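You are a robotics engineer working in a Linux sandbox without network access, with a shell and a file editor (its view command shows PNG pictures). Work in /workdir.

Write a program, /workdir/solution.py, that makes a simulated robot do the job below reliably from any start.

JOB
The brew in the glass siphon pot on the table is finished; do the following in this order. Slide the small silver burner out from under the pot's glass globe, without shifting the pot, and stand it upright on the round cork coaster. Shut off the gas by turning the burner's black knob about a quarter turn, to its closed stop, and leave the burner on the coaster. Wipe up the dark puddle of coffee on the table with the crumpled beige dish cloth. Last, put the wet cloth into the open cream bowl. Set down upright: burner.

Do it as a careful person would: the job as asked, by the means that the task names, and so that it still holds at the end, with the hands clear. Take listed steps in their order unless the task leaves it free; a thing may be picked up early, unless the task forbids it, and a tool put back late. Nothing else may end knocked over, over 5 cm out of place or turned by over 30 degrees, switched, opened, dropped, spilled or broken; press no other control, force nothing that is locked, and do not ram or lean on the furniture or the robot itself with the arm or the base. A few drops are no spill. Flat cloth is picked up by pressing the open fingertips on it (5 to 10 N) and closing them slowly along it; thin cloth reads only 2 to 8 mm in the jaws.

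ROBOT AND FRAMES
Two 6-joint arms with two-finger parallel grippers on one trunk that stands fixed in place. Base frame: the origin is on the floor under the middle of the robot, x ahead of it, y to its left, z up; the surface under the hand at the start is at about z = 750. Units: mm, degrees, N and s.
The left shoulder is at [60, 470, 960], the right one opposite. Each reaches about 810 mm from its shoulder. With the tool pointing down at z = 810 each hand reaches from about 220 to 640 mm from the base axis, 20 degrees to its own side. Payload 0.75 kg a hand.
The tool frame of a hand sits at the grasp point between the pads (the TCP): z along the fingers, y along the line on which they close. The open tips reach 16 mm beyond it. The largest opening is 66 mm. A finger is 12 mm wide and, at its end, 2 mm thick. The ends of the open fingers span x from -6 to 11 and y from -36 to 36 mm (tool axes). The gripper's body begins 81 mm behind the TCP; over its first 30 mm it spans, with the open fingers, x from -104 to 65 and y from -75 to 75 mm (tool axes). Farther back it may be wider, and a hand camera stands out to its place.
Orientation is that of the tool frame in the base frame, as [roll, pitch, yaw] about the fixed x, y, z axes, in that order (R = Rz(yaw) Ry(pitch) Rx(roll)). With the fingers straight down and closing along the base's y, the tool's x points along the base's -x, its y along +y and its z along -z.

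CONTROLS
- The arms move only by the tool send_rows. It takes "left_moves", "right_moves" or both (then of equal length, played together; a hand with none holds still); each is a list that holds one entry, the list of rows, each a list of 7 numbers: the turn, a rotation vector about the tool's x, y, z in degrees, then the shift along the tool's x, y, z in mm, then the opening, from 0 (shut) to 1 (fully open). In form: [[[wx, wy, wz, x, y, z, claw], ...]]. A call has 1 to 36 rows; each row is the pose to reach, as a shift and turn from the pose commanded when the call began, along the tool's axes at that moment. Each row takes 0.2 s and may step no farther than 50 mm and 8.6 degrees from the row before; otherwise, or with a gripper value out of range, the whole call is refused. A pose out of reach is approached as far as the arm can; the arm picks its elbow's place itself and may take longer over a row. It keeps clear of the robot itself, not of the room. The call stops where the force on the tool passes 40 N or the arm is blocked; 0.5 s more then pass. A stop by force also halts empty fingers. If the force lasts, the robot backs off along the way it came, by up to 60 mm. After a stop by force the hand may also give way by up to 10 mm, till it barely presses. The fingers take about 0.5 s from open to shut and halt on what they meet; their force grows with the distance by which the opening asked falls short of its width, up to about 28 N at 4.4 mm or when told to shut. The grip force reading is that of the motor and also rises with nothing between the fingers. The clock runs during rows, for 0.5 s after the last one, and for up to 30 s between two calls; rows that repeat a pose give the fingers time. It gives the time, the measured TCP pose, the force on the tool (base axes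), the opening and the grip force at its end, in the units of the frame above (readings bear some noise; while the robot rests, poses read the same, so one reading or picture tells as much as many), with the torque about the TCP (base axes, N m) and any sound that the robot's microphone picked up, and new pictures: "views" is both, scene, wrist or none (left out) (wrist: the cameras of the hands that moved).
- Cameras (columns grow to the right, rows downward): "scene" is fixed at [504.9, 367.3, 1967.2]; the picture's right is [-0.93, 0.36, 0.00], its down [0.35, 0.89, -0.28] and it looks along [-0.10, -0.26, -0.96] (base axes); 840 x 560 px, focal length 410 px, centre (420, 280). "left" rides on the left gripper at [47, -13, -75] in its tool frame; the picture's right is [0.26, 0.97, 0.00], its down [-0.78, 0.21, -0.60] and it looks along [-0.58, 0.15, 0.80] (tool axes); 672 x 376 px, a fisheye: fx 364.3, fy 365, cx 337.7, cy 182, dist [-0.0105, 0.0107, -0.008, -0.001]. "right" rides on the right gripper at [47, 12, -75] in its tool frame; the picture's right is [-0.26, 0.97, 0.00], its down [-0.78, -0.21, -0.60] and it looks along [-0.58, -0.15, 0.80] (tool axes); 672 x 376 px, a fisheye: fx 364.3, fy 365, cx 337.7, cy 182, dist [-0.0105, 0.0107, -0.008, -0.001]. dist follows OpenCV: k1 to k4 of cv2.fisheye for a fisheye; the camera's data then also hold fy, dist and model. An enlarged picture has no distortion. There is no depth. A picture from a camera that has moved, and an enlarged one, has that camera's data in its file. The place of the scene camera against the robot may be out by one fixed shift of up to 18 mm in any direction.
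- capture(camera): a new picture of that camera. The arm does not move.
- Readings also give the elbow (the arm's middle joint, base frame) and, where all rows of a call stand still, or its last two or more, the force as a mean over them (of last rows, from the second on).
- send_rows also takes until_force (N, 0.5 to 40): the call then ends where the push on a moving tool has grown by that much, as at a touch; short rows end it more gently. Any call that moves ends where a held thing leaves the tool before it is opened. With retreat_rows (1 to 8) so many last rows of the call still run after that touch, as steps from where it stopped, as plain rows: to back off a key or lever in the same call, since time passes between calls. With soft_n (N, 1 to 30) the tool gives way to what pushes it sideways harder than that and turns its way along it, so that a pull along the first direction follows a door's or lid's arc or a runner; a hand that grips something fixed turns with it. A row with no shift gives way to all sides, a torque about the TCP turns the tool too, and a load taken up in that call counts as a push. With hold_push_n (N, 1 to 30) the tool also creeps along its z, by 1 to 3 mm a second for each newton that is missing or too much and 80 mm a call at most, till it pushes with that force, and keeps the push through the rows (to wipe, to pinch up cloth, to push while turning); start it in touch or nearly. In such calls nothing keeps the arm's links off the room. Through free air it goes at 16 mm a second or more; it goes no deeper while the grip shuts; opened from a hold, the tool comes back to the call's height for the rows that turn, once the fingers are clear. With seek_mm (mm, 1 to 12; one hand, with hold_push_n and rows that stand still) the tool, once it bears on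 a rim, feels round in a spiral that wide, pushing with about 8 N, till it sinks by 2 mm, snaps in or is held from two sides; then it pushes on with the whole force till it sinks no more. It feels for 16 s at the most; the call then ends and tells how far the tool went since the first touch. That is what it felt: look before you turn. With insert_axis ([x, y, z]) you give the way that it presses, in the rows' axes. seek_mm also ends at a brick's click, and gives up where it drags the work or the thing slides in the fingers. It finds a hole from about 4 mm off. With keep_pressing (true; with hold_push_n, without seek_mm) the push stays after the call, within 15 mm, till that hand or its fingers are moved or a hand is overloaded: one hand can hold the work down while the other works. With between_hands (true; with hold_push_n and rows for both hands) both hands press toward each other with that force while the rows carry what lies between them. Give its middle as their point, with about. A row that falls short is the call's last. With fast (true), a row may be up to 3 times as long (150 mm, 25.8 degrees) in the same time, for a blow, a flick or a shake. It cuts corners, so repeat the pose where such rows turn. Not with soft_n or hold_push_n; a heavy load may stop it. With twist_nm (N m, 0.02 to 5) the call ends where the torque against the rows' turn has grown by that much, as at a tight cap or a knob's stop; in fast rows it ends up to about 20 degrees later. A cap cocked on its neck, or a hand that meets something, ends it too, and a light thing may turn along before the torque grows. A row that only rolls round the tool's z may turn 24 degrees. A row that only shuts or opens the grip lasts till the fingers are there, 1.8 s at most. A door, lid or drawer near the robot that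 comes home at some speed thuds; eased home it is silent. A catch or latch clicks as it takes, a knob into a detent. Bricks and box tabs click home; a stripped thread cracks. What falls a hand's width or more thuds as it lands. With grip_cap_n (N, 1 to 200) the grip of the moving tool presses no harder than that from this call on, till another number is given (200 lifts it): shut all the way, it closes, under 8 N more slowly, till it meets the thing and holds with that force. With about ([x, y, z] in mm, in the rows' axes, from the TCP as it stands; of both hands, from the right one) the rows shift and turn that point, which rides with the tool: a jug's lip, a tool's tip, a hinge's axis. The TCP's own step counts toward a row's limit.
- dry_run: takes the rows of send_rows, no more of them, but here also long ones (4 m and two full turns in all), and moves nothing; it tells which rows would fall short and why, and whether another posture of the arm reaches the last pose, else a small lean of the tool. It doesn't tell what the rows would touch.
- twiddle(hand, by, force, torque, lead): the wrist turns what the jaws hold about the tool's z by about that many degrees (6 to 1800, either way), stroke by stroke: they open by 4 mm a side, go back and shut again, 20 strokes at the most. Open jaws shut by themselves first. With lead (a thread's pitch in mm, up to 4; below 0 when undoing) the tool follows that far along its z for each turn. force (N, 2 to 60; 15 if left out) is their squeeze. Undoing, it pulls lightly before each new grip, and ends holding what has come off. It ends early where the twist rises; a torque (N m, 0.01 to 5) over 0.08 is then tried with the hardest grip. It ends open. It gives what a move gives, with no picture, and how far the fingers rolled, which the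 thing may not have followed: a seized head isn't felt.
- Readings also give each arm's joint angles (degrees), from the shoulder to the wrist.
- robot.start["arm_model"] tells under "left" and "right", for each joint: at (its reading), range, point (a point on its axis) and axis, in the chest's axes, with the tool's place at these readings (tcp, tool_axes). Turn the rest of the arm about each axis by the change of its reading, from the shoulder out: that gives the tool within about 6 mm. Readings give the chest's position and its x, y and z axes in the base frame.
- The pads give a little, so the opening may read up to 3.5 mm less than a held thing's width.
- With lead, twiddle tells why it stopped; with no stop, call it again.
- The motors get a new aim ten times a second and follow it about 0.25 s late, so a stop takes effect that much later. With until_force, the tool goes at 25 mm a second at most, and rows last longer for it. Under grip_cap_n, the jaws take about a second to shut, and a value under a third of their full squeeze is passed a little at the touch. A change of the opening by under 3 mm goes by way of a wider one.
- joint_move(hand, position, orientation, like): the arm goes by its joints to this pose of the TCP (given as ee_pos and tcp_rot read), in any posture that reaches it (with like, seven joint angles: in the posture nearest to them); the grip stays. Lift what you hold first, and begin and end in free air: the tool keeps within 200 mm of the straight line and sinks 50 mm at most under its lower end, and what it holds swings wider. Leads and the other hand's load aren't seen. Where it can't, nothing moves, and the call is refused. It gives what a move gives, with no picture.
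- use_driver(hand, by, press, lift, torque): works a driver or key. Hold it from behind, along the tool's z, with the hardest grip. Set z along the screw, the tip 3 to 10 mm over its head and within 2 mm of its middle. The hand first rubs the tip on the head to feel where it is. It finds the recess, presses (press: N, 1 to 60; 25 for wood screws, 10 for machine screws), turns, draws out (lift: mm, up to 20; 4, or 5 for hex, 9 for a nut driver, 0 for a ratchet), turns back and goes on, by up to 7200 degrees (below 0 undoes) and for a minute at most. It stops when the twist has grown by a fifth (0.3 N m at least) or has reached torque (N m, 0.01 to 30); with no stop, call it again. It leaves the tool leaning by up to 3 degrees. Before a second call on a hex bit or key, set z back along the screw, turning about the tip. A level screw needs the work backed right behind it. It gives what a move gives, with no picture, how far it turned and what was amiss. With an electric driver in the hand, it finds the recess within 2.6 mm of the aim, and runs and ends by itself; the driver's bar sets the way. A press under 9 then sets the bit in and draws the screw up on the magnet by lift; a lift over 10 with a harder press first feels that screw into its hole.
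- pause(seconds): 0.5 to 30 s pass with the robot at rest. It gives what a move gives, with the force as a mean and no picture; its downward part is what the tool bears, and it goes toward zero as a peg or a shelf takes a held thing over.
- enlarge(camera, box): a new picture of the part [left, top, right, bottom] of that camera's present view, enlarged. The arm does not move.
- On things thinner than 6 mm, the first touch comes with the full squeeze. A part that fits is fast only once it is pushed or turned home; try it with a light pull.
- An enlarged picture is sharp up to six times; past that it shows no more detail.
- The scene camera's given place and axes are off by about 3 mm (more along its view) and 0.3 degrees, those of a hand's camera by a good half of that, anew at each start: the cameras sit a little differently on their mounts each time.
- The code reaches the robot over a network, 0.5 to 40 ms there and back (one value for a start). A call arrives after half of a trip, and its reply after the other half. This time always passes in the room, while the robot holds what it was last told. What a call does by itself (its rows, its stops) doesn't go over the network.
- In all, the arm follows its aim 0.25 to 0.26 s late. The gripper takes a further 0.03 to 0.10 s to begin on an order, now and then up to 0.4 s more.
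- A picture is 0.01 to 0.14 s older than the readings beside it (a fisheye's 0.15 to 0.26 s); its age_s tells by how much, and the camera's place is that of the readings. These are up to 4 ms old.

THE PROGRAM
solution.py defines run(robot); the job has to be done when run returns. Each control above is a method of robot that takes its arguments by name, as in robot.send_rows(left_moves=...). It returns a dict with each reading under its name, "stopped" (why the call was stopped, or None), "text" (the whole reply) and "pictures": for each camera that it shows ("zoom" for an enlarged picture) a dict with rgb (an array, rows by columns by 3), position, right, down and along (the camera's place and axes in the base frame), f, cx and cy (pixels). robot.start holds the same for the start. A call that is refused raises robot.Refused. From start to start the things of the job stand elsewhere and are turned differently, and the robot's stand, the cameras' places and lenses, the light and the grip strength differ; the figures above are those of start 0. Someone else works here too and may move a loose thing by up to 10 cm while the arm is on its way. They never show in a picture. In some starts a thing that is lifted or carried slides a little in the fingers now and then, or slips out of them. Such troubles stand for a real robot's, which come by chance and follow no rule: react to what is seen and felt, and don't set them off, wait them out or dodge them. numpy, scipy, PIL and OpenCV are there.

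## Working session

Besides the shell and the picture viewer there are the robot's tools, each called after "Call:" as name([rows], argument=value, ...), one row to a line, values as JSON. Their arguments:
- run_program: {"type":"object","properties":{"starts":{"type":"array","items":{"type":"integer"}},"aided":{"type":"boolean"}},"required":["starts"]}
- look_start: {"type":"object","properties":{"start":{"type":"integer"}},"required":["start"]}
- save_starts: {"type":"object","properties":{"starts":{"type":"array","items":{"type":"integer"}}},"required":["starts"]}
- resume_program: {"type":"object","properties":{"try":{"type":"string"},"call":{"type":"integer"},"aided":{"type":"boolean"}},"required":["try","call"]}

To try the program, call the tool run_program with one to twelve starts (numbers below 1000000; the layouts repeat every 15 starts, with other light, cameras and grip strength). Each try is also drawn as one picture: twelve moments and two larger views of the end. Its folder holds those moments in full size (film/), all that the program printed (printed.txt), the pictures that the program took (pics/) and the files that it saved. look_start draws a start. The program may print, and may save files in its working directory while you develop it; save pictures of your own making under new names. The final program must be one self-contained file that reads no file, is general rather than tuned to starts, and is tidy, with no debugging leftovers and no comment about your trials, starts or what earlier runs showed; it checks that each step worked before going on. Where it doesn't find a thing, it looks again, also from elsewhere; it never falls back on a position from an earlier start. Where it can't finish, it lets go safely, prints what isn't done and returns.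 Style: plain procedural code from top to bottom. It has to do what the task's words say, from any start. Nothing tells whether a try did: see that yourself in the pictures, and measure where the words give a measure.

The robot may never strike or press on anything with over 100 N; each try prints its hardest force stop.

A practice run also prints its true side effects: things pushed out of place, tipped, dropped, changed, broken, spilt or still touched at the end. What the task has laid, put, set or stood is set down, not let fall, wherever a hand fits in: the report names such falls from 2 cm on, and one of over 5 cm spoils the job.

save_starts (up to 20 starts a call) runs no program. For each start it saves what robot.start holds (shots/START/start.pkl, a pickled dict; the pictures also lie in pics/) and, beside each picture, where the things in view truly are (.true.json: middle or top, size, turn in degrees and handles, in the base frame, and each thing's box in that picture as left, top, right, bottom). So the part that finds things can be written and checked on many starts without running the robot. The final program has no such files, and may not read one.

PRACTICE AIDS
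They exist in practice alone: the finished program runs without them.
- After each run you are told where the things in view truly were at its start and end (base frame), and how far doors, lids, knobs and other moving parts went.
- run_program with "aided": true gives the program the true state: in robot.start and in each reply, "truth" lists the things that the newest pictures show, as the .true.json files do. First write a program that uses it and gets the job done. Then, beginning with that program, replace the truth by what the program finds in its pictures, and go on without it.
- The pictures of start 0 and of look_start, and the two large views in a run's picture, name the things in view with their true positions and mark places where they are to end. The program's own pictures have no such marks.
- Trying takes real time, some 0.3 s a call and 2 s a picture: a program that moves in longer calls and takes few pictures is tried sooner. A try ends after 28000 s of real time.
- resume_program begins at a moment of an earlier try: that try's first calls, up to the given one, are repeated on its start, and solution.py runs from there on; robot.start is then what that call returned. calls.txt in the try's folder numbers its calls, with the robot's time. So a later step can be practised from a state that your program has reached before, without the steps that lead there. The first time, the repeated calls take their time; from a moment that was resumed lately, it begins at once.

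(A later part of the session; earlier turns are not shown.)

```bash
cd /workdir; cat dev/log.py dev/dbg.py dev/mk.sh dev/off.py; cut -c1-200 runs/013_start0/log.txt | tail -n 130
```

```text
# ---- development wrappers
import functools,time as _time
_LOG=open('log.txt','w')
def _fmt(v,d=0):
    if isinstance(v,dict): return '{..}' if ('rgb' in v or len(v)>9 or d>0 or 'cap' in v) else '{'+' '.join(f'{k}:{_fmt(x,d+1)}' for k,x in v.items())+'}'
    if isinstance(v,np.ndarray):
        if v.shape==(3,3): return 'R'+str(turn_vector(v).round(1))
        return str(v.round(1)) if v.size<=7 else f'<{v.shape} mean {v.reshape(-1,v.shape[-1]).mean(0).round(0) if v.ndim==2 and v.shape[-1]==3 and len(v) else ""}>'
    if isinstance(v,(list,tuple)): return '('+' '.join(_fmt(x,d+1) for x in v[:4])+')'
    if isinstance(v,(float,np.floating)): return f'{v:.2f}'
    return 'f' if callable(v) else str(v)
def log(*a): print(f"{state['reading']['t']:6.1f}",*a,file=_LOG,flush=True)
def _wrap(name,args=True):
    f=globals()[name]
    @functools.wraps(f)
    def g(*a,**k):
        t0=_time.process_time(); r=f(*a,**k); dt=_time.process_time()-t0
        log(name,_fmt(a) if args else '','->',_fmt(r),f'[{dt:.1f}s]' if dt>1.5 else ''); return r
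    globals()[name]=g
for _n in 'calibrate_camera chamber_in foot_in coaster_in bowl_in cloth_in puddle_in stains_in burner_in patch_shift knob_angle cloth_share grasp_burner slide_out bring_over_coaster turn_knob measure_offset pinch_cloth wipe_over lower_into_bowl'.split(): _wrap(_n,False)
for _n in 'touch_down park_left'.split(): _wrap(_n)
_match=match; _N=[0]
def match(z,bodies,reach,hidden=None,yaws=(0,)):
    b,q=_match(z,bodies,reach,hidden,yaws); _N[0]+=1
    dump(f'see{_N[0]}',dict(z=z,b=b,b0=bodies,hid=hidden,q=q,reach=reach,yaws=yaws))
    log('match',_N[0],'reach',reach,'q %.2f'%q,b[0][1].round(1),turn_vector(b[0][2]).round(1),'moved',(b[0][1]-bodies[0][1]).round(1)); return b,q
_steer=steer
def steer(hand,p,R,*a,**k):
    r=_steer(hand,p,R,*a,**k); log('  steer',hand[0],np.round(p),'err',(pose(hand)[0]-p).round(1),'F',np.round(reading(hand,'wrist_force')),'op',opening(hand),'j5 %.0f'%reading(hand,'joint angles')[5],'' if r else 'STOP'); return r
_call=call
def call(name,**a):
    r=_call(name,**a)
    if r.get('stopped'): log('STOPPED',name,r['stopped'])
    if 'sound' in r.get('text','').lower() or 'thud' in r.get('text','').lower(): log('SOUND',[l for l in r['text'].splitlines() if 'sound' in l.lower() or 'thud' in l.lower()])
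    if name=='joint_move': log('  swing',a['hand'][0],np.round(a['position']),'q',reading(a['hand'],'joint angles')[JOINTS].round())
    if name in('enlarge','capture'): state['npic']=state.get('npic',0)+1; log('    pic',state['npic'],name,a['camera'])
    return r
_sg=set_grip
def set_grip(hand,g,*a,**k):
    r=_sg(hand,g,*a,**k); log('  grip',hand[0],'%.2f'%g,'op',opening(hand),reading(hand,'grip_force'),pose(hand)[0].round(1)); return r
import pickle
np.set_printoptions(precision=1, suppress=True, linewidth=200)
def show(hand,tag=''):
    r=state['reading']; p,R=pose(hand); pa,Ra=state['aim'][hand]
    print(tag,'t',r['t'],hand,p,'aim-p',pa-p,turn_vector(Ra@R.T),'F',r[hand+'_wrist_force'],'op',r[hand+'_opening'],r[hand+'_grip_force'],'q',reading(hand,'joint angles')[JOINTS],r['stopped'])
def dump(name,obj):
    pickle.dump(obj,open(name+'.pkl','wb'))
def truth(name):
    for t in state['reading'].get('truth',[]):
        if t['name']==name: return t
def overlay(z,bodies,hidden=None,gain=None):
    im=z['rgb'].astype(np.float32); im=np.clip(im*200/np.percentile(im.max(2),90),0,255).astype(np.uint8)
    e=outline(z,bodies,6,hidden)
    if e is not None:
        for u in project(z,placed(bodies,e[0],e[1])): cv2.circle(im,(int(u[0]),int(u[1])),1,(0,255,0),-1)
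    return np.ascontiguousarray(im[::-1,::-1])
def sheet(ims,cols,size,name='pics/a.png'):
    ims=[cv2.resize(i,size,interpolation=cv2.INTER_AREA) for i in ims]
    while len(ims)%cols: ims.append(ims[0]*0)
    cv2.imwrite(name,np.vstack([np.hstack(ims[i:i+cols]) for i in range(0,len(ims),cols)])[:,:,::-1])
def snap(name,X,r=70,cam='scene'):
    z=close_up(cam,ball(np.array(X,float),r)); im=z['rgb'] if cam=='scene' else z['rgb'][::-1,::-1]; cv2.imwrite(name+'.png',im[:,:,::-1]); dump(name,z)
def shot(name,cam):
    z=call('capture',camera=cam)['pictures'][cam]; im=z['rgb'] if cam=='scene' else z['rgb'][::-1,::-1]; cv2.imwrite(name+'.png',im[:,:,::-1]); dump(name,z)
#!/bin/bash
cd /workdir
if [ "$1" = final ]; then cat dev/head.py dev/core.py dev/vis.py dev/scene.py dev/job.py > solution.py
else cat dev/core.py dev/vis.py dev/scene.py dev/job.py dev/dbg.py dev/log.py $1 > solution.py; fi
python3 -c "import ast;ast.parse(open('solution.py').read())" && wc -l solution.py; date
import pickle,json,glob,sys
for f in ('core','vis','scene','dbg'):
    try: exec(open(f'/workdir/dev/{f}.py').read())
    except FileNotFoundError: pass
def start(s):
    st=pickle.load(open(f'/workdir/shots/{s}/start.pkl','rb'))
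    T={}
    for f in glob.glob(f'/workdir/shots/{s}/pics/*.true.json'):
        j=json.load(open(f)); j=j if isinstance(j,list) else j.get('things',j)
        for t in j: T[t['name']]=t
    class Rb: start=st
    begin(Rb)
    return st,T
def ld(p): return pickle.load(open(p,'rb'))
def ldpic(f):
    j=json.load(open(f[:-4]+'.json')); j['rgb']=cv2.imread(f)[:,:,::-1].copy()
    for k in ('position','right','down','along'): j[k]=np.array(j[k],float)
    return j
 140.4 measure_offset  -> [10.5 12.   0. ] 
 143.4   steer l [492. 400. 930.] err [-0.9  3.  -2.9] F [-17.   3.  -3.] op 65.9 j5 71 
 145.1   steer l [492. 400. 850.] err [-1.2 -1.4 -2.2] F [4. 1. 6.] op 65.9 j5 59 
 145.1     pic 31 capture left
 145.1 patch_shift  -> ([-10.5   4.5   0. ] 0.87) 
 148.8   steer l [492. 400. 800.] err [ 0.3  1.1 -1.7] F [ 4. -2.  5.] op 65.9 j5 51 
 149.9   steer l [492. 400. 795.] err [-0.6  1.1 -2.9] F [ 5. -1.  5.] op 65.9 j5 50 
 151.0   steer l [492. 400. 790.] err [4.3 0.1 1.2] F [-14.   4.   4.] op 65.9 j5 50 
 152.4   steer l [492. 400. 785.] err [ 0.5  0.6 -1.7] F [ 4. -0.  6.] op 65.9 j5 48 
 153.5   steer l [492. 400. 780.] err [ 2.3 -0.5  1.5] F [-11.   2.   5.] op 65.9 j5 48 
 154.8   steer l [492. 400. 775.] err [-0.1 -0.4 -1.3] F [3. 0. 6.] op 65.9 j5 47 
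 156.0   steer l [492. 400. 770.] err [-0.4 -0.5 -0.1] F [1. 0. 6.] op 65.9 j5 47 
 157.1   steer l [492. 400. 765.] err [ 4.9 -0.9  4.1] F [-15.   4.  10.] op 65.9 j5 46 
 157.1 touch_down (left [492.5 400.  800. ] R[ 14.4 179.4  -0. ] 745.00) -> 769.10 
 158.8   grip l 0.83 op 54.8 0.1 [499.  398.1 769.1]
 160.3   grip l 0.67 op 43.5 0.0 [499.4 397.8 769.1]
 161.7   grip l 0.50 op 32.4 0.0 [499.8 397.9 769.2]
 163.3   grip l 0.33 op 19.2 0.2 [500.2 398.  769.2]
 164.3   grip l 0.17 op 10.0 3.2 [500.4 397.5 769.2]
 165.6   grip l 0.00 op 4.9 28.4 [500.7 397.1 769.3]
 166.7   grip l 0.00 op 4.9 27.5 [500.8 397.  769.3]
 169.5   steer l [492. 400. 900.] err [2.4 2.1 2.5] F [ -2.   2. -10.] op 4.6 j5 67 
 169.5 pinch_cloth  -> True 
 172.4   steer l [307. 295. 902.] err [2.2 1.8 0. ] F [14. -8. -2.] op 4.6 j5 57 
 174.3   steer l [307. 295. 810.] err [ 0.7 -0.5  1. ] F [ 3. -2.  8.] op 4.6 j5 39 
 175.9   steer l [307. 295. 800.] err [-0.3 -0.5  0.2] F [ 3. -0.  8.] op 4.6 j5 37 
 177.2   steer l [307. 295. 795.] err [-0.4 -0.1 -0.7] F [-2.  1.  6.] op 4.6 j5 36 
 178.3   steer l [307. 295. 790.] err [-0.1  0.2 -0.4] F [ 3. -3.  8.] op 4.6 j5 35 
 179.5   steer l [307. 295. 785.] err [ 0.2  0.2 -0.4] F [ 0. -2.  8.] op 4.6 j5 34 
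 180.6   steer l [307. 295. 780.] err [-1.  -1.4  0.2] F [-1.  1. 11.] op 4.6 j5 33 
 181.9   steer l [307. 295. 775.] err [-0.  -1.9  2. ] F [-3. -1. 17.] op 4.6 j5 32 
 183.3   steer l [307. 295. 770.] err [ 0.3 -2.2  5.6] F [-5. -2. 27.] op 4.6 j5 32 
 183.3 touch_down (left [307.1 295.2 800. ] R[ 54.5 171.5  -0. ] 745.00) -> 775.60 
 185.0   grip l 0.00 op 4.6 28.1 [307.4 293.1 775.4]
 211.4   steer l [ 307.  295. 1110.] err [ 0.7  0.3 -2.2] F [-10.   6. -11.] op 4.6 j5 98 
 211.4 wipe_over  -> True 
 214.6   steer l [ 497.  521. 1110.] err [ 1.6 -0.8  0. ] F [-24.  -4. -15.] op 4.6 j5 107 
 214.6     pic 32 enlarge scene
 214.6 stains_in  -> ([] <(303, 3) mean [340. 317. 750.]>) 
 218.0   steer l [ 350.  329. 1110.] err [-1.6 -1.9  0.1] F [16. -7.  9.] op 4.6 j5 99 
 221.8   steer l [350. 329. 810.] err [2.2 0.5 3.1] F [ 3. -1.  7.] op 4.6 j5 41 
 223.3   steer l [350. 329. 800.] err [-0.2 -0.5  0.5] F [ 3. -1.  8.] op 4.6 j5 39 
 224.6   steer l [350. 329. 795.] err [-0.1 -1.   0.5] F [ 2. -1.  7.] op 4.6 j5 38 
 226.0   steer l [350. 329. 790.] err [ 0.2 -0.9  1. ] F [ 3. -3.  8.] op 4.6 j5 37 
 227.3   steer l [350. 329. 785.] err [ 0.2 -1.8  0.6] F [ 2. -2.  7.] op 4.6 j5 36 
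 228.6   steer l [350. 329. 780.] err [ 0.8 -0.9  0.5] F [ 4. -3.  9.] op 4.6 j5 35 
 230.0   steer l [350. 329. 775.] err [ 0.4 -1.9  2.7] F [ 3. -0. 13.] op 4.6 j5 34 
 231.3   steer l [350. 329. 770.] err [ 1.7 -2.3  5.2] F [-16.   7.  20.] op 4.6 j5 33 
 231.3 touch_down (left [350.2 328.5 800. ] R[ 40.5 175.4  -0. ] 745.00) -> 775.20 
 233.0   grip l 0.00 op 4.6 28.4 [352.5 326.  775. ]
 245.3   steer l [ 350.  329. 1110.] err [-0.7 -1.2 -2.7] F [-13.   8. -10.] op 4.6 j5 98 
 245.3 wipe_over  -> True 
 248.2   steer l [ 497.  521. 1110.] err [ 0.6 -3.3 -1.1] F [-22.  -3. -14.] op 4.6 j5 106 
 248.2     pic 33 enlarge scene
 248.2 stains_in  -> ([] []) 
 249.4   steer l [ 498.  518. 1110.] err [0.1 1.4 0.7] F [-23.  -4. -16.] op 4.6 j5 107 
 251.4   steer l [ 410.  572. 1110.] err [ 0.2  0.2 -1.6] F [19.  5. 10.] op 4.3 j5 100 
 253.7     pic 34 enlarge scene
 253.7 bowl_in  -> ([399. 562. 818.] 0.21) 
 259.9     pic 35 enlarge scene
 259.9 bowl_in  -> ([399. 560. 818.] 0.12) 
 266.1     pic 36 enlarge scene
 266.1 bowl_in  -> ([399. 562. 818.] 0.24) 
 267.7   steer l [410. 572. 845.] err [-0.9 -1.1 -0.5] F [3. 2. 7.] op 4.3 j5 50 
 268.9   steer l [410. 572. 833.] err [-1.6  0.5  0.2] F [3. 1. 8.] op 4.3 j5 48 
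 270.2   steer l [410. 572. 821.] err [-1.2 -1.1 -0.7] F [2. 2. 6.] op 4.3 j5 46 
 271.3   steer l [410. 572. 809.] err [-1.5  1.4 -0.2] F [3. 0. 7.] op 4.3 j5 44 
 272.5   steer l [410. 572. 797.] err [-0.5 -0.3  0.1] F [-2.  0.  8.] op 4.3 j5 43 
 272.5 touch_down (left [409.5 572.  845. ] R[-25.5 178.2   0. ] 795.00) -> 797.10 
 274.0   grip l 0.55 op 36.2 0.1 [409.2 571.9 796.2]
 277.6   steer l [410. 572. 980.] err [-1.2  0.5 -0.1] F [  1.  -0. -10.] op 36.5 j5 75 
 277.6 lower_into_bowl  -> True 
 280.2   swing l [ 116.  155. 1060.] q [80. -6. 99.  0. 89.  0.]
 280.2 park_left (-80) -> None 
 280.2     pic 37 capture scene
 280.2 bowl_in  -> ([399. 560. 818.] 0.59) 
 280.2 cloth_in  -> <(557, 3) mean [571. 424. 760.]> 
 281.9   steer l [ 117.  154. 1000.] err [-0.9  0.3 -1. ] F [  2. -17.   4.] op 65.9 j5 77 
 282.9   swing l [ 116.  155. 1060.] q [80. -6. 99. -0. 89.  0.]
 282.9 park_left (-80) -> None 
 282.9     pic 38 capture scene
 282.9 bowl_in  -> ([399. 560. 818.] 0.59) 
 282.9 cloth_in  -> <(559, 3) mean [571. 424. 760.]> 
 288.0   steer l [582. 436. 930.] err [-1.2  0.7 -0.8] F [-26.   1.  -4.] op 65.9 j5 83 
 289.8   steer l [582. 436. 850.] err [-2.5  0.  -2.7] F [-1.  0.  4.] op 65.9 j5 70 
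 289.8     pic 39 capture left
 289.8 patch_shift  -> ([-79.7 -28.1   0. ] 0.00) 
 292.1   steer l [ 582.  436. 1000.] err [ 1.4 -1.4 -0.7] F [-30.   3. -10.] op 65.9 j5 96 
 294.3   swing l [ 116.  155. 1060.] q [80. -6. 98.  0. 89. -0.]
 294.3 park_left (-80) -> None 
 294.3     pic 40 capture scene
 294.3 bowl_in  -> ([399. 560. 818.] 0.59) 
 294.3 cloth_in  -> <(562, 3) mean [571. 424. 760.]> 
 299.4   steer l [582. 436. 930.] err [0.6 0.1 0. ] F [-26.   0.  -5.] op 65.9 j5 83 
 301.2   steer l [582. 436. 850.] err [3.6 0.  4.7] F [ 5. -0.  6.] op 65.9 j5 72 
 301.2     pic 41 capture left
 301.2 patch_shift  -> ([-79.3 -24.7   0. ] 0.00) 
 303.2   steer l [ 582.  436. 1000.] err [ 1.1  0.1 -2.9] F [-23.   2. -10.] op 65.9 j5 96 
 305.4   swing l [ 116.  155. 1060.] q [80. -6. 98.  0. 89. -0.]
 305.4 park_left (-80) -> None 
 305.4     pic 42 capture scene
 305.4 bowl_in  -> ([399. 560. 818.] 0.59) 
 305.4 cloth_in  -> <(564, 3) mean [571. 424. 760.]> 
 310.6   steer l [582. 436. 930.] err [-1.9  0.3  4.5] F [-25.   0.  -5.] op 65.9 j5 83 
 312.4   steer l [582. 436. 850.] err [ 0.8 -0.5  2.4] F [ 5. -0.  6.] op 65.9 j5 71 
 312.4     pic 43 capture left
 312.4 patch_shift  -> ([-80.2 -25.1   0. ] 0.00) 
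 314.4   steer l [ 582.  436. 1000.] err [-0.4 -1.2 -3. ] F [-27.   2.  -9.] op 65.9 j5 96 
 316.6   swing l [ 116.  155. 1060.] q [80. -6. 98.  0. 89. -0.]
 316.6 park_left (-80) -> None 
 316.6     pic 44 capture scene
 316.6 bowl_in  -> ([399. 560. 818.] 0.59) 
 316.6 cloth_in  -> <(566, 3) mean [571. 424. 760.]> 
 321.8   steer l [582. 436. 930.] err [ 0.8 -1.2  4.7] F [-26.   2.  -5.] op 65.9 j5 84 
 323.5   steer l [582. 436. 850.] err [ 0.3 -0.8  1.2] F [ 4. -0.  6.] op 65.9 j5 70 
 323.5     pic 45 capture left
 323.5 patch_shift  -> ([-80.8 -25.7   0. ] 0.00) 
 325.6   steer l [ 582.  436. 1000.] err [-2.1  0.2 -2.1] F [-28.   2. -10.] op 65.9 j5 96 
 327.8   swing l [ 116.  155. 1060.] q [80. -5. 98.  0. 89. -0.]
 327.8 park_left (-80) -> None 
 327.8     pic 46 capture scene
 327.8 bowl_in  -> ([399. 560. 818.] 0.59) 
 327.8 cloth_in  -> <(563, 3) mean [571. 424. 760.]> 
 332.9   steer l [582. 436. 930.] err [-1.1  0.  -0.8] F [-25.   0.  -5.] op 65.9 j5 83 
 334.6   steer l [582. 436. 850.] err [-2.1  0.4 -2.8] F [ 5. -1.  5.] op 65.9 j5 71 
 334.6     pic 47 capture left
 334.6 patch_shift  -> ([-79.6 -28.9   0. ] 0.00) 
 336.9   steer l [ 582.  436. 1000.] err [0.3 0.4 1. ] F [-29.   1. -10.] op 65.9 j5 97 
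 338.3   grip l 1.00 op 65.9 0.0 [ 582.9  436.4 1001.1]
 339.6   grip r 1.00 op 65.9 0.2 [ 452.8 -400.6 1013.9]
```

View /workdir/runs/013_start0/film.png

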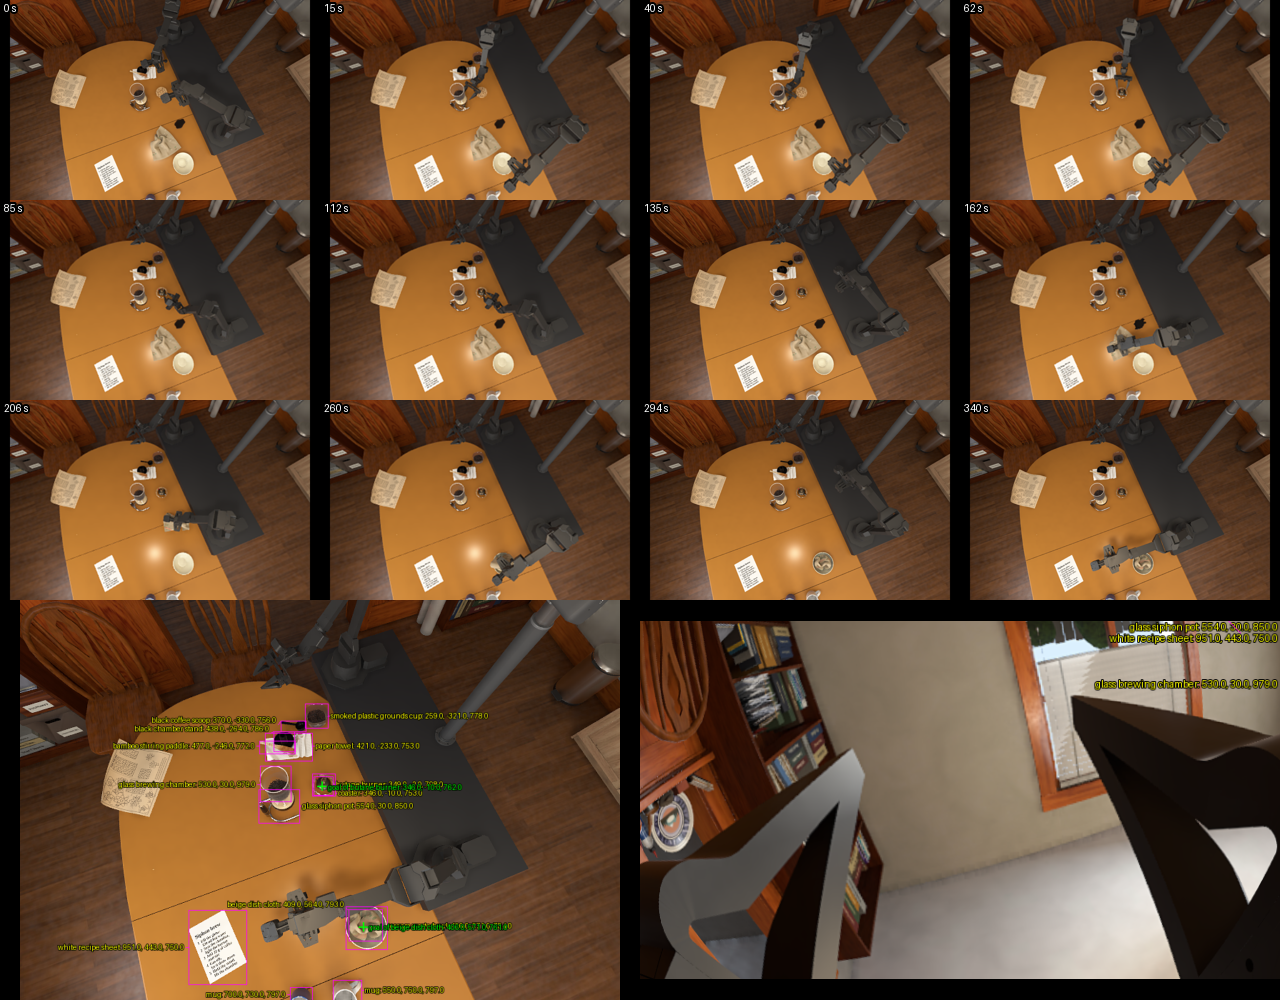

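```bash
cd /workdir; cut -c1-170 runs/013_start0/log.txt | head -n 120; ls runs/013_start0/pics | grep png | tr '\n' ' '
```

```text
   0.0     pic 1 enlarge left
   0.0 calibrate_camera  -> True 
   0.0     pic 2 enlarge right
   0.0 calibrate_camera  -> True 
   2.8   swing l [ 361.  579. 1060.] q [-20.  -6.  98.  -0.  89.   0.]
   2.8 park_left (20) -> None 
   5.9   swing r [ 454. -401. 1020.] q [ 10. -12. 148.   0. -34.   0.]
   5.9 park_left (20) -> None 
   5.9     pic 3 capture scene
   5.9 chamber_in  -> ([521.  13. 750.] 0.35) 
   5.9     pic 4 enlarge scene
   5.9 foot_in  -> ([520.4  14.8 750. ] 0.50 2.09) 
   5.9 park_left (20) -> None 
   5.9     pic 5 capture scene
   5.9 coaster_in  -> ([339. -25. 756.] 0.69) 
   5.9     pic 6 enlarge scene
   5.9 coaster_in  -> ([338. -25. 756.] 0.74) 
   8.7   swing r [ 358. -101.  950.] q [ 61.  11. 134.  38. -43. -22.]
  10.8   steer r [427. -52. 840.] err [-0.2  1.1 -0.5] F [-10. -12.   6.] op 65.9 j5 -39 
  10.8     pic 7 enlarge right
  10.8 match 1 reach 36 q 0.71 [525.2  48.6 747.8] [ 0.7 -0.4  4.6] moved [ 4.8 33.8 -2.2]
  19.2   steer r [474.  11. 826.] err [0.1 0.  0.3] F [ 9.  9. -8.] op 65.9 j5 -51 
  19.2     pic 8 enlarge right
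  19.2 match 2 reach 6 q 0.57 [525.1  46.8 748.3] [0.6 0.1 5.2] moved [-0.1 -1.8  0.5]
  22.4   steer r [501.  29. 826.] err [0.6 0.5 0.4] F [-12. -14.   9.] op 65.9 j5 -44 
  22.4     pic 9 enlarge right
  22.4 match 3 reach 6 q 0.56 [525.7  44.  748.7] [-0.2 -0.1  6.2] moved [ 0.6 -2.7  0.4]
  30.6   steer r [519.  40. 827.] err [0.2 0.6 0.8] F [-4. -7. -6.] op 65.9 j5 -41 
  30.6     pic 10 enlarge right
  30.6 match 4 reach 6 q 0.61 [523.1  42.1 748.5] [-0.3  0.4  2.6] moved [-2.6 -2.  -0.2]
  34.8   steer r [517.  38. 827.] err [-1.  -0.  -0.1] F [ 12.  19. -12.] op 65.9 j5 -40 
  34.8     pic 11 enlarge right
  34.8 match 5 reach 6 q 0.64 [523.2  42.5 748.1] [-0.2  0.5  2.7] moved [ 0.   0.5 -0.4]
  39.5   grip r 0.00 op 25.1 22.6 [516.5  36.8 828.4]
  39.5 grasp_burner  -> [523.2  42.5 748.1] [7.6s]
  40.9   steer r [513.  37. 830.] err [ 0.6 -0.5  1.2] F [ 15.  18. -18.] op 25.1 j5 -41 
  42.6   steer r [501.  37. 832.] err [-0.4  0.3  2.3] F [ 14.  16. -17.] op 25.1 j5 -43 
  44.4   steer r [487.  37. 834.] err [0.2 0.4 2.2] F [ 13.  16. -16.] op 25.1 j5 -44 
  46.1   steer r [473.  36. 839.] err [-0.5  0.4  0.4] F [ 13.  18. -16.] op 25.1 j5 -45 
  47.8   steer r [457.  36. 843.] err [ 0.6 -0.1  0.1] F [ 12.  17. -16.] op 25.1 j5 -46 
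  51.0   steer r [417.  36. 845.] err [ 0.7  0.6 -0.5] F [ 10.  15. -15.] op 25.1 j5 -51 
  51.0 slide_out  -> True 
  51.0     pic 12 capture scene
  51.0 coaster_in  -> ([338. -23. 756.] 0.18) 
  54.4   steer r [338.  -4. 845.] err [0.1 0.5 0. ] F [  6.  13. -16.] op 25.1 j5 -60 
  54.4     pic 13 enlarge scene
  54.4 coaster_in  -> ([337. -24. 756.] 0.45) 
  54.4 burner_in  -> ([340.1 -19.  767. ] 29.42 0.52) 
  56.6   steer r [335.  -8. 845.] err [-0.8 -0.4  0.6] F [  9.  10. -16.] op 25.1 j5 -61 
  56.6     pic 14 enlarge scene
  56.6 coaster_in  -> ([337. -24. 756.] 0.40) 
  56.6 burner_in  -> ([336.2 -24.4 767.6] 27.78 0.52) 
  56.6 bring_over_coaster  -> [337. -24. 756.] [1.9s]
  59.2   steer r [334.  -8. 838.] err [0.7 2.4 5.1] F [ -5. -10.   8.] op 25.1 j5 -62 
  59.2 touch_down (right [333.9  -8.4 838. ] R[-54.7  86.9  47.3] 814.00) -> 843.10 
  61.7   grip r 1.00 op 65.9 0.0 [334.7  -5.9 843.4]
  63.5   steer r [315. -47. 855.] err [ 0.3 -1.5 -6.3] F [  5.  11. -14.] op 65.9 j5 -68 
  65.2   steer r [296. -87. 953.] err [-0.4  1.  -2. ] F [  6.  11. -12.] op 65.9 j5 -54 
  65.2     pic 15 enlarge scene
  65.2 coaster_in  -> ([336.2 -20.9 756. ] 0.53) 
  65.2 burner_in  -> ([337.7 -13.4 756. ] 28.00 0.58) 
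  67.9   swing r [ 454. -401. 1020.] q [ 10. -11. 148.  -0. -35.   0.]
  71.4   swing l [267. 119. 970.] q [ 57.   0. 150.  -6. -52.   3.]
  73.5   steer l [263. 127. 847.] err [ 1.  -0.7 -0.3] F [-4. 10.  9.] op 65.9 j5 -52 
  73.5     pic 16 enlarge left
  73.5 match 6 reach 36 q 0.71 [336.7  -5.4 754.7] [ 2.  -1.9 25.8] moved [-1.   8.  -1.3]
  77.6   steer l [299.  67. 818.] err [0.3 0.5 0.3] F [-7.  9.  7.] op 52.9 j5 -45 
  77.6     pic 17 enlarge left
  77.6 match 7 reach 6 q 0.67 [338.7  -3.9 754.6] [ 1.9 -2.2 26. ] moved [ 1.9  1.5 -0.1]
  77.6     pic 18 enlarge left
  77.6 knob_angle  -> (90.00 0.61) 
  82.5   steer l [313.  53. 808.] err [-0.5  0.3 -0.8] F [-6.  3. -5.] op 35.9 j5 -50 
  82.5     pic 19 enlarge left
  82.5 match 8 reach 6 q 0.59 [338.9  -1.  753.9] [ 2.2 -3.4 26.2] moved [ 0.2  2.9 -0.7]
  85.0   steer l [318.  42. 801.] err [-0.2  0.6  0.5] F [-6. 11.  7.] op 35.9 j5 -48 
  85.0     pic 20 enlarge left
  85.0 match 9 reach 6 q 0.60 [341.4  -8.7 753.9] [-0.3 -2.3 25.3] moved [ 2.5 -7.7  0.1]
  87.4   steer l [322.  37. 799.] err [-0.2  0.5  0. ] F [-8.  9. 10.] op 35.9 j5 -51 
  87.4     pic 21 enlarge left
  87.4 match 10 reach 6 q 0.56 [342.1  -9.8 754.1] [-0.6 -2.2 24.7] moved [ 0.7 -1.1  0.2]
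  91.7   grip l 0.00 op 15.9 5.6 [322.8  36.3 799.5]
  98.1   grip l 0.55 op 35.9 0.1 [317.9  31.8 800. ]
  99.4   steer l [310.  46. 805.] err [-0.9  1.3 -4.5] F [  6. -11. -13.] op 35.9 j5 -55 
  99.4 turn_knob  -> ({..} [342.1  -9.8 754.1] R[-0.6 -2.2 24.7]) [3.0s]
 101.6   steer l [305.  66. 814.] err [-1.  -0.4 -1. ] F [  5. -10. -14.] op 52.9 j5 -50 
 101.6     pic 22 enlarge left
 101.6 match 11 reach 6 q 0.55 [343.8 -11.2 754.7] [ 0.9 -3.3 27.4] moved [ 1.7 -1.4  0.6]
 101.6     pic 23 enlarge left
 101.6 knob_angle  -> (33.00 0.69) 
 106.4   steer l [315.  45. 807.] err [-0.1  0.1 -0.3] F [ -3.   3. -10.] op 37.0 j5 -50 
 106.4     pic 24 enlarge left
 106.4 match 12 reach 6 q 0.64 [344.5 -10.4 754.3] [-0.  -3.3 26.7] moved [ 0.7  0.8 -0.3]
 111.7   steer l [323.  34. 800.] err [0.7 0.1 0.3] F [-6. 10.  7.] op 37.0 j5 -50 
 111.7     pic 25 enlarge left
 111.7 match 13 reach 6 q 0.61 [343.  -11.1 754.4] [-0.3 -2.3 24.9] moved [-1.5 -0.7  0.1]
 116.2   grip l 0.00 op 15.9 7.6 [323.4  32.4 800.1]
 122.6   grip l 0.55 op 35.9 0.0 [317.4  30.9 799. ]
 123.9   steer l [311.  45. 806.] err [-0.5 -0.3 -2.1] F [  4. -11. -14.] op 35.9 j5 -52 
 123.9 turn_knob  -> ({..} [343.  -11.1 754.4] R[-0.3 -2.3 24.9]) [2.1s]
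 126.0   steer l [305.  64. 814.] err [-0.2  0.4 -0.9] F [  4. -10. -14.] op 52.9 j5 -50 
 126.0     pic 26 enlarge left
 126.0 match 14 reach 6 q 0.54 [343.5 -11.9 754.3] [ 1.  -3.2 26.3] moved [ 0.5 -0.8 -0.1]
 126.0     pic 27 enlarge left
 126.0 knob_angle  -> (0.00 0.66) 
 129.1   steer l [269. 128. 846.] err [ 2.5 -0.7 -0.7] F [  8.  -8. -13.] op 52.9 j5 -53 
 131.0   steer l [271. 127. 970.] err [-1.5  1.3 -0.9] F [  5. -11. -10.] op 52.9 j5 -53 
 134.5   swing l [ 116.  155. 1060.] q [80. -6. 99.  0. 89. -0.]
 134.5 park_left (-80) -> None 
 134.5 park_left (-80) -> None 
 134.5     pic 28 capture scene
 134.5 puddle_in  -> <(507, 3) mean [297. 283. 750.]> 
 135.9   steer l [ 118.  155. 1000.] err [-1.6 -0.1  3.5] F [  4. -14.   4.] op 65.9 j5 77 
 136.9   swing l [ 116.  155. 1060.] q [ 80.  -7. 100.  -0.  89.   0.]
 136.9 park_left (-80) -> None 
 136.9     pic 29 capture scene
 136.9 bowl_in  -> ([399. 560. 818.] 0.68) 
 136.9 cloth_in  -> <(4245, 3) mean [483. 388. 760.]> 
 140.4   steer l [242. 327. 860.] err [-1.5 -1.4  1.3] F [ 1. -2.  8.] op 65.9 j5 47 
 140.4     pic 30 capture left
 140.4 patch_shift  -> ([10.5 12.   0. ] 0.96) 
000_left.png 000_right.png 000_scene.png 001_zoom.png 002_zoom.png 006_scene.png 007_zoom.png 008_scene.png 009_zoom.png 012_zoom.png 018_zoom.png 021_zoom.png 028_zoom.png 032_zoom.png 042_scene.png 044_zoom.png 047_zoom.png 053_zoom.png 059_zoom.png 061_zoom.png 062_zoom.png 066_zoom.png 069_zoom.png 071_zoom.png 080_zoom.png 081_zoom.png 085_zoom.png 090_zoom.png 099_zoom.png 100_zoom.png 105_scene.png 108_scene.png 110_left.png 114_left.png 153_zoom.png 171_zoom.png 175_zoom.png 178_zoom.png 180_zoom.png 190_scene.png 193_scene.png 196_left.png 199_scene.png 202_left.png 205_scene.png 208_left.png 211_scene.png 214_left.png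 217_scene.png 220_left.png 
```

```bash
cd /workdir; cat dev/vis.py; cat dev/mont.py
```

```text
# ---------------------------------------------------------------- cameras

def camera_axes(picture):
    return Rotation.from_matrix(np.array([picture["right"], picture["down"], picture["along"]], float)).as_matrix()


def project(picture, points):
    d = (np.asarray(points, float) - picture["position"]) @ camera_axes(picture).T
    centre = np.array([picture["cx"], picture["cy"]])
    if picture.get("model") != "fisheye":
        return centre + picture["f"] * d[..., :2] / np.maximum(d[..., 2:], 1e-3)
    r = np.linalg.norm(d[..., :2], axis=-1, keepdims=True) + 1e-9
    angle = np.arctan2(r, d[..., 2:])
    bent = angle * (1 + sum(k * angle ** (2 * i + 2) for i, k in enumerate(picture["dist"])))
    return centre + d[..., :2] / r * bent * [picture["f"], picture["fy"]]


def softened(picture, sigma):
    """Colours with the exposure evened out and the shadows lifted, for finding edges."""
    rgb = picture["rgb"].astype(np.float32)
    rgb *= 160.0 / max(np.percentile(rgb.max(axis=2), 90), 20.0)
    return cv2.GaussianBlur(np.sqrt(rgb + 10), (0, 0), sigma)


def sample(image, uv):
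    uv = np.asarray(uv, np.float32) - 0.5
    flat = uv.reshape(len(uv), -1, 2)
    values = cv2.remap(image, flat[..., 0], flat[..., 1], cv2.INTER_LINEAR, borderMode=cv2.BORDER_REPLICATE)
    return values.reshape(uv.shape[:-1] + image.shape[2:])


def nearest_edges(image, uv, normals, reach):
    """The strongest edge along each normal, and its strength."""
    steps = np.arange(-reach - 1, reach + 1.1)
    across = uv[:, None] + normals[:, None] * steps[:, None]
    sideways = normals[:, None, ::-1] * [1, -1]
    values = np.mean([sample(image, across + k * sideways) for k in (-4, -2, 0, 2, 4)], axis=0)
    slope, steps = np.linalg.norm(values[:, 2:] - values[:, :-2], axis=-1), steps[1:-1]
    best = np.argmax(np.sqrt(slope) * np.exp(-0.5 * (steps / reach) ** 2), axis=1).clip(1, len(steps) - 2)
    a, b, c = (slope[np.arange(len(best)), best + k] for k in (-1, 0, 1))
    offset = steps[best] + np.clip(0.5 * (a - c) / np.minimum(a - 2 * b + c, -1e-6), -1, 1)
    return uv + normals * offset[:, None], b


def edge_maps(picture, sigma, hidden=None):
    """For twelve directions, how clearly each pixel lies on an edge with that normal; one pixel of border."""
    image = softened(picture, sigma)
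    gx, gy = (cv2.Sobel(image, -1, *order) * sigma / 8 for order in ((1, 0), (0, 1)))
    xx, xy, yy = (gx * gx).sum(axis=2), (gx * gy).sum(axis=2), (gy * gy).sum(axis=2)
    maps = []
    for a in np.arange(12) * np.pi / 12:
        across = np.maximum(xx * np.cos(a) ** 2 + xy * np.sin(2 * a) + yy * np.sin(a) ** 2, 0)
        clear = np.sqrt(across) - 2 * np.sqrt(np.maximum(xx + yy - across, 0))
        maps.append(np.sqrt(np.clip(clear - 0.03, 0, 0.6)))
    maps = np.array(maps, np.float32)
    if hidden is not None:
        maps[:, hidden > 0] = maps.mean()
    return np.pad(maps, ((0, 0), (1, 1), (1, 1)), constant_values=maps.mean())


def edge_score(maps, uv, normals):
    """Mean edge evidence at outline points uv[..., n, 2]."""
    which = np.round(np.arctan2(normals[..., 1], normals[..., 0]) / np.pi * 12).astype(int) % 12
    at = (uv + 1).astype(int)
    return maps[which, at[..., 1].clip(0, maps.shape[1] - 1), at[..., 0].clip(0, maps.shape[2] - 1)].mean(axis=-1)


def in_view(picture, uv, margin=4):
    height, width = picture["rgb"].shape[:2]
    return (uv > margin).all(axis=-1) & (uv < [width - margin, height - margin]).all(axis=-1)


def present_view(camera):
    """The camera's data as it stands now, without a new picture."""
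    view = dict(state["lens"][camera])
    if camera != "scene":
        (p0, R0), (p, R) = state["first pose"][camera], pose(camera)
        view["position"] = p + R @ (R0.T @ (view["position"] - p0) + state["mount"][camera])
        view["right"], view["down"], view["along"] = camera_axes(view) @ R0 @ R.T
    return view


def close_up(camera, points):
    """An enlarged picture that covers these points, as far as the camera sees them."""
    view = present_view(camera)
    height, width = view["rgb"].shape[:2]
    uv = project(view, points)
    size = np.clip(np.ptp(uv, axis=0), 90, [width, height])
    corner = np.clip((uv.min(axis=0) + uv.max(axis=0) - size) / 2, 0, [width, height] - size)
    picture = call("enlarge", camera=camera, box=[int(v) for v in np.r_[corner, corner + size]])["pictures"]["zoom"]
    if camera != "scene":
        picture["position"] = view["position"]
    return picture


def ball(centre, radius):
    corners = np.stack(np.meshgrid(*[[-1, 0, 1]] * 3), axis=-1).reshape(-1, 3)
    return centre + radius * corners / np.maximum(np.linalg.norm(corners, axis=1), 1)[:, None]


# A finger's corners in the tool frame, y counted outward from its pad.
FINGER = np.array([(-1.5, 0, 16.2), (8.25, 0, 16.2), (8.25, 2.2, 16.2), (-1.5, 2.2, 16.2), (-16, 4, -25), (13.3, 14.2, -10),
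                   (-27, 7, -52), (-24, 26, -45), (19, 5, -35), (19, 24, -35), (29, 7, -48), (29, 27, -46)])


def fingers(hand):
    """The corners of both fingers in the base frame."""
    p, R = pose(hand)
    half = opening(hand) / 2
    return [((FINGER + [0, half, 0]) * [1, side, 1]) @ R.T + p for side in (1, -1)]


def finger_mask(picture, hand):
    mask = np.zeros(picture["rgb"].shape[:2], np.uint8)
    for corners in fingers(hand):
        points = np.concatenate([corners[:4].mean(axis=0) * (1 - s) + corners * s for s in (0.5, 0.75, 1.0)])
        points = points[(points - picture["position"]) @ camera_axes(picture)[2] > 12]
        cv2.fillConvexPoly(mask, cv2.convexHull(project(picture, points).astype(np.int32)), 1)
    return cv2.dilate(mask, np.ones((13, 13), np.uint8))


def calibrate_camera(hand):
    """Find where the hand's camera sits on its mount, from the edges of the open fingers."""
    ends = np.array([[corners[a] + (corners[b] - corners[a]) * (s + d) for d in (0, 0.01)] for corners in fingers(hand)
                     for a, b, shares in ((0, 4, np.linspace(0.03, 0.9, 30)), (0, 1, np.linspace(0.15, 0.85, 14)),
                                          (2, 5, np.linspace(0.05, 0.9, 22))) for s in shares])
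    picture = close_up(hand, np.concatenate([ball(end, 5) for end in ends[::4, 0]]))
    along = np.diff(project(picture, ends), axis=1)[:, 0]
    normals = along[:, ::-1] * [1, -1] / np.linalg.norm(along, axis=1)[:, None]
    grid = np.stack(np.meshgrid(*[np.arange(-6, 6.1, 0.6)] * 3), axis=-1).reshape(-1, 3)
    shift = grid[edge_score(edge_maps(picture, 2.0), project(picture, ends[:, 0] - grid[:, None]), normals).argmax()]
    image = softened(picture, 1.0)
    for reach in (6, 4, 3):
        seen, strength = nearest_edges(image, project(picture, ends[:, 0] - shift), normals, reach)
        fit = least_squares(lambda x: ((project(picture, ends[:, 0] - x) - seen) * normals).sum(axis=1)
                            * np.minimum(strength, 1), shift, loss="cauchy", f_scale=reach / 4)
        shift = fit.x
    if np.mean((np.abs(fit.fun) < 1.5) & (strength > 0.4)) < 0.6:
        return False
    state["mount"][hand] = state["mount"][hand] + pose(hand)[1].T @ shift
    return True


# ---------------------------------------------------------------- the burner and the pot in a hand's camera

# Round parts as (origin, axis, [(height, radius), ...]), from the middle of the burner's foot; the knob points along y.
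BURNER = {
    "ring": ((0, 0, 0), 2, [(2.0, 41.5), (5.5, 41.5)]),
    "body": ((0, 0, 0), 2, [(5.5, 40.2), (16, 39.4), (27, 36.3), (36.7, 31.5)]),
    "cap": ((0, 0, 0), 2, [(36.7, 31.5), (44, 27.6), (49.5, 22), (52.3, 17)]),
    "stem": ((0, 0, 0), 2, [(51, 5.2), (73, 5.2)]),
    "head": ((0, 0, 0), 2, [(72, 8), (74.7, 13), (78.3, 13), (80.7, 11.5)]),
    "knob": ((0, 0, 39), 1, [(30.6, 7.8), (41.5, 7.9), (43, 6.8)]),
    "igniter": ((0, -33.3, 0), 2, [(40.2, 5.9), (49, 5.9), (49.8, 5.2)]),
    "socket": ((0, -33.3, 0), 2, [(20, 7.5), (40.2, 7.5)]),
}
POT = {
    "globe": ((0, 0, 0), 2, [(137.6 + 47.7 * np.sin(a), 47.7 * np.cos(a)) for a in np.radians(np.linspace(-88, 20, 19))]),
}
# The heights of a part between which its outline is a real edge.
REAL_EDGE = {"ring": (0, 3), "body": (8, 34), "globe": (0, 150), "socket": (24, 39)}


def part_vertices(part):
    origin, axis, profile = part
    angles = np.arange(48) * np.pi / 24
    h, r = np.repeat(np.array(profile, float), 48, axis=0).T
    a, b = r * np.tile(np.cos(angles), len(profile)), r * np.tile(np.sin(angles), len(profile))
    return np.column_stack([a, b, h] if axis == 2 else [a, h, b]) + origin


def within_part(part, points, margin):
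    origin, axis, profile = part
    d = points - origin
    h = d[..., axis]
    radius = np.interp(h, *np.array(profile, float).T, left=-1, right=-1)
    return (radius > 0) & ((d ** 2).sum(axis=-1) - h ** 2 < (radius + margin) ** 2)


def outline(picture, bodies, spacing, hidden=None):
    """Points on the visible outlines of bodies [(parts, place, axes), ...]: in their body, its index, normals, part."""
    found = []
    for index, (parts, p, R) in enumerate(bodies):
        for name, part in parts.items():
            vertices = part_vertices(part)
            uv = project(picture, vertices @ R.T + p)
            hull = ConvexHull(uv).vertices
            hull = np.r_[hull, hull[0]]
            run = np.r_[0, np.cumsum(np.linalg.norm(np.diff(uv[hull], axis=0), axis=1))]
            marks = np.arange(0, min(run[-1], 4000), spacing)
            i = np.searchsorted(run, marks, "right") - 1
            share = ((marks - run[i]) / (run[i + 1] - run[i]))[:, None]
            points = vertices[hull[i]] * (1 - share) + vertices[hull[i + 1]] * share
            along = uv[hull[i + 1]] - uv[hull[i]]
            normals = along[:, ::-1] * [1, -1] / np.linalg.norm(along, axis=1)[:, None]
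            world = points @ R.T + p
            sight = picture["position"] - world
            sight /= np.linalg.norm(sight, axis=1)[:, None]
            rays = world[:, None] + sight[:, None] * np.r_[0:10:1.0, 10:130:3.0][:, None]
            low, high = REAL_EDGE.get(name, (-1e3, 1e3))
            keep = in_view(picture, project(picture, world)) & (points[:, 2] > low) & (points[:, 2] < high)
            for other_parts, other_p, other_R in bodies:
                for other, shape in other_parts.items():
                    if other != name:
                        margin = -0.4 if (name, other) == ("cap", "body") else 0.3
                        keep &= ~within_part(shape, (rays - other_p) @ other_R, margin).any(axis=1)
            if hidden is not None:
                keep &= sample(hidden, project(picture, world)[:, None])[:, 0] == 0
            found += [(x, index, n, name) for x, n in zip(points[keep], normals[keep])]
    if len(found) < 30:
        return None
    return [np.array(column) for column in zip(*found)]


def placed(bodies, points, index):
    return np.einsum("nij,nj->ni", np.array([b[2] for b in bodies])[index], points) + np.array([b[1] for b in bodies])[index]


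def nudged(bodies, x):
    """All bodies turned by x[:3] and shifted by x[3:6]; the pot also slides on the table by x[6:8]."""
    pivot, Q = bodies[0][1] + bodies[0][2] @ [0, 0, 55], turn(x[:3])
    result = []
    for k, (parts, p, R) in enumerate(bodies):
        if k and len(x) > 6:
            p = p + R @ [x[6], x[7], 0]
        result.append((parts, pivot + Q @ (p - pivot) + x[3:6], Q @ R))
    return result


def line_of_sight(picture, bodies):
    """Direction from the camera to the burner, and pixels per mm there."""
    sight = bodies[0][1] + bodies[0][2] @ [0, 0, 55] - picture["position"]
    return sight / np.linalg.norm(sight), picture["f"] / (sight @ camera_axes(picture)[2])


def rough_match(picture, maps, bodies, reach, step, rolls, depths, yaws):
    """Try shifts of up to reach mm with each roll, depth and yaw: [(score, bodies), ...], the best first."""
    sight, scale = line_of_sight(picture, bodies)
    grid = np.arange(-reach, reach + 0.01, step)
    shifts = np.stack(np.meshgrid(grid, grid), axis=-1).reshape(-1, 2)
    axes = camera_axes(picture)[:2]
    results = []
    for yaw in yaws:
        turned = nudged(bodies, np.r_[bodies[0][2][:, 2] * yaw, 0, 0, 0])
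        edge = outline(picture, turned, 3.0 * scale)
        if edge is None:
            continue
        points, index, normals, _ = edge
        for roll in rolls:
            for depth in depths:
                trial = nudged(turned, np.r_[sight * roll, sight * depth])
                pixels = line_of_sight(picture, trial)[1]
                score = edge_score(maps, project(picture, placed(trial, points, index)) + shifts[:, None] * pixels, normals)
                results.append((score.max(), nudged(trial, np.r_[0, 0, 0, shifts[score.argmax()] @ axes])))
    return sorted(results, key=lambda r: -r[0])


def fine_match(picture, image, bodies, upright, hidden, reaches=(2.0, 1.5, 1.2, 1.0, 0.8)):
    """Pull the outline onto the edges. Gives the bodies and the share of the burner's outline that lies on an edge."""
    scale = line_of_sight(picture, bodies)[1]
    for step, reach in enumerate(reaches):
        edge = outline(picture, bodies, 1.2 * scale, hidden)
        if edge is None:
            return bodies, 0.0
        points, index, normals, names = edge
        seen, strength = nearest_edges(image, project(picture, placed(bodies, points, index)), normals,
                                       max(2, round(reach * scale)))
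        weight = np.minimum(strength / 0.8, 1) * np.where(index == 0, 1.0, 0.6)

        def misses(x):
            moved = nudged(bodies, x)
            off = ((project(picture, placed(moved, points, index)) - seen) * normals).sum(axis=1) / scale
            off = np.sign(off) * reach / 4 * np.sqrt(np.log1p((off * 4 / reach) ** 2))
            return np.r_[off * weight, 0.1 * np.degrees(moved[0][2][:, 2] - upright), 0.02 * x[:6], 0.3 * x[6:]]

        size = 8 if len(bodies) > 1 and step >= 2 else 6
        bodies = nudged(bodies, least_squares(misses, np.zeros(size), max_nfev=12).x)
    telling = np.isin(names, ["cap", "knob", "head", "stem", "igniter"])
    uv = project(picture, placed(bodies, points, index))
    seen, strength = nearest_edges(image, uv, normals, max(4, round(2.5 * scale)))
    on_edge = (np.linalg.norm(seen - uv, axis=1) < max(1.0, 0.45 * scale)) & (strength > 0.25)
    return bodies, float(on_edge[telling].mean()) if telling.sum() > 20 else 0.0


def match(picture, bodies, reach, hidden=None, yaws=(0,)):
    """Find the bodies within about reach mm of where they are expected."""
    upright, scale = bodies[0][2][:, 2], line_of_sight(picture, bodies)[1]
    maps = edge_maps(picture, max(1.5, 0.7 * scale), hidden)
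    depths = np.arange(-(reach // 10), reach // 10 + 1) * 9.0
    first = rough_match(picture, maps, bodies, reach, 1.5, (-6, -3, 0, 3, 6), depths, yaws)[:6]
    second = [rough_match(picture, maps, b, 2.1, 0.7, (-1.5, 0, 1.5), (-4, 0, 4), (-4, 0, 4))[:1] for _, b in first]
    image = softened(picture, 1.0)
    fits = [fine_match(picture, image, b, upright, hidden) for _, b in sorted(sum(second, []), key=lambda r: -r[0])[:3]]
    return max(fits, key=lambda fit: fit[1], default=(bodies, 0.0))

import sys
from PIL import Image, ImageDraw
out=sys.argv[1]; cols=int(sys.argv[2]); sc=float(sys.argv[3]); fs=sys.argv[4:]
ims=[]
for f in fs:
    im=Image.open(f).convert('RGB')
    if f.endswith(('left.png','right.png')) : im=im.rotate(180)
    im=im.resize((int(im.width*sc),int(im.height*sc)),Image.LANCZOS)
    ImageDraw.Draw(im).text((3,3),'/'.join(f.split('/')[-3::2]),fill=(0,255,0))
    ims.append(im)
w=max(i.width for i in ims); h=max(i.height for i in ims)
M=Image.new('RGB',(w*cols,h*((len(ims)+cols-1)//cols)))
for i,im in enumerate(ims): M.paste(im,((i%cols)*w,(i//cols)*h))
M.save(out)
```

```bash
cd /workdir; P=runs/013_start0/pics; python3 - <<'E'
from PIL import Image
P='/workdir/runs/013_start0/pics/'
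fs=['044_zoom','047_zoom','053_zoom','153_zoom','171_zoom','178_zoom']
M=Image.new('RGB',(1500,1000))
for i,f in enumerate(fs):
    im=Image.open(P+f+'.png'); print(im.size); im.thumbnail((500,500)); M.paste(im,((i%3)*500,(i//3)*500))
M.save('/workdir/pics/a.png')
E
grep -n "" runs/013_start0/calls.txt | sed -n 44,56p | cut -c1-260
```

```text
(840, 560)
(840, 560)
(840, 560)
(840, 560)
(840, 560)
(840, 560)
44:44 65.2 s enlarge
45:45 67.9 s joint_move
46:46 71.4 s joint_move
47:47 73.5 s send_rows
48:48 73.6 s enlarge
49:49 77.6 s send_rows
50:50 77.7 s enlarge
51:51 78.7 s enlarge
52:52 81.2 s send_rows
53:53 82.5 s send_rows
54:54 82.5 s enlarge
55:55 85.0 s send_rows
56:56 85.0 s enlarge
```

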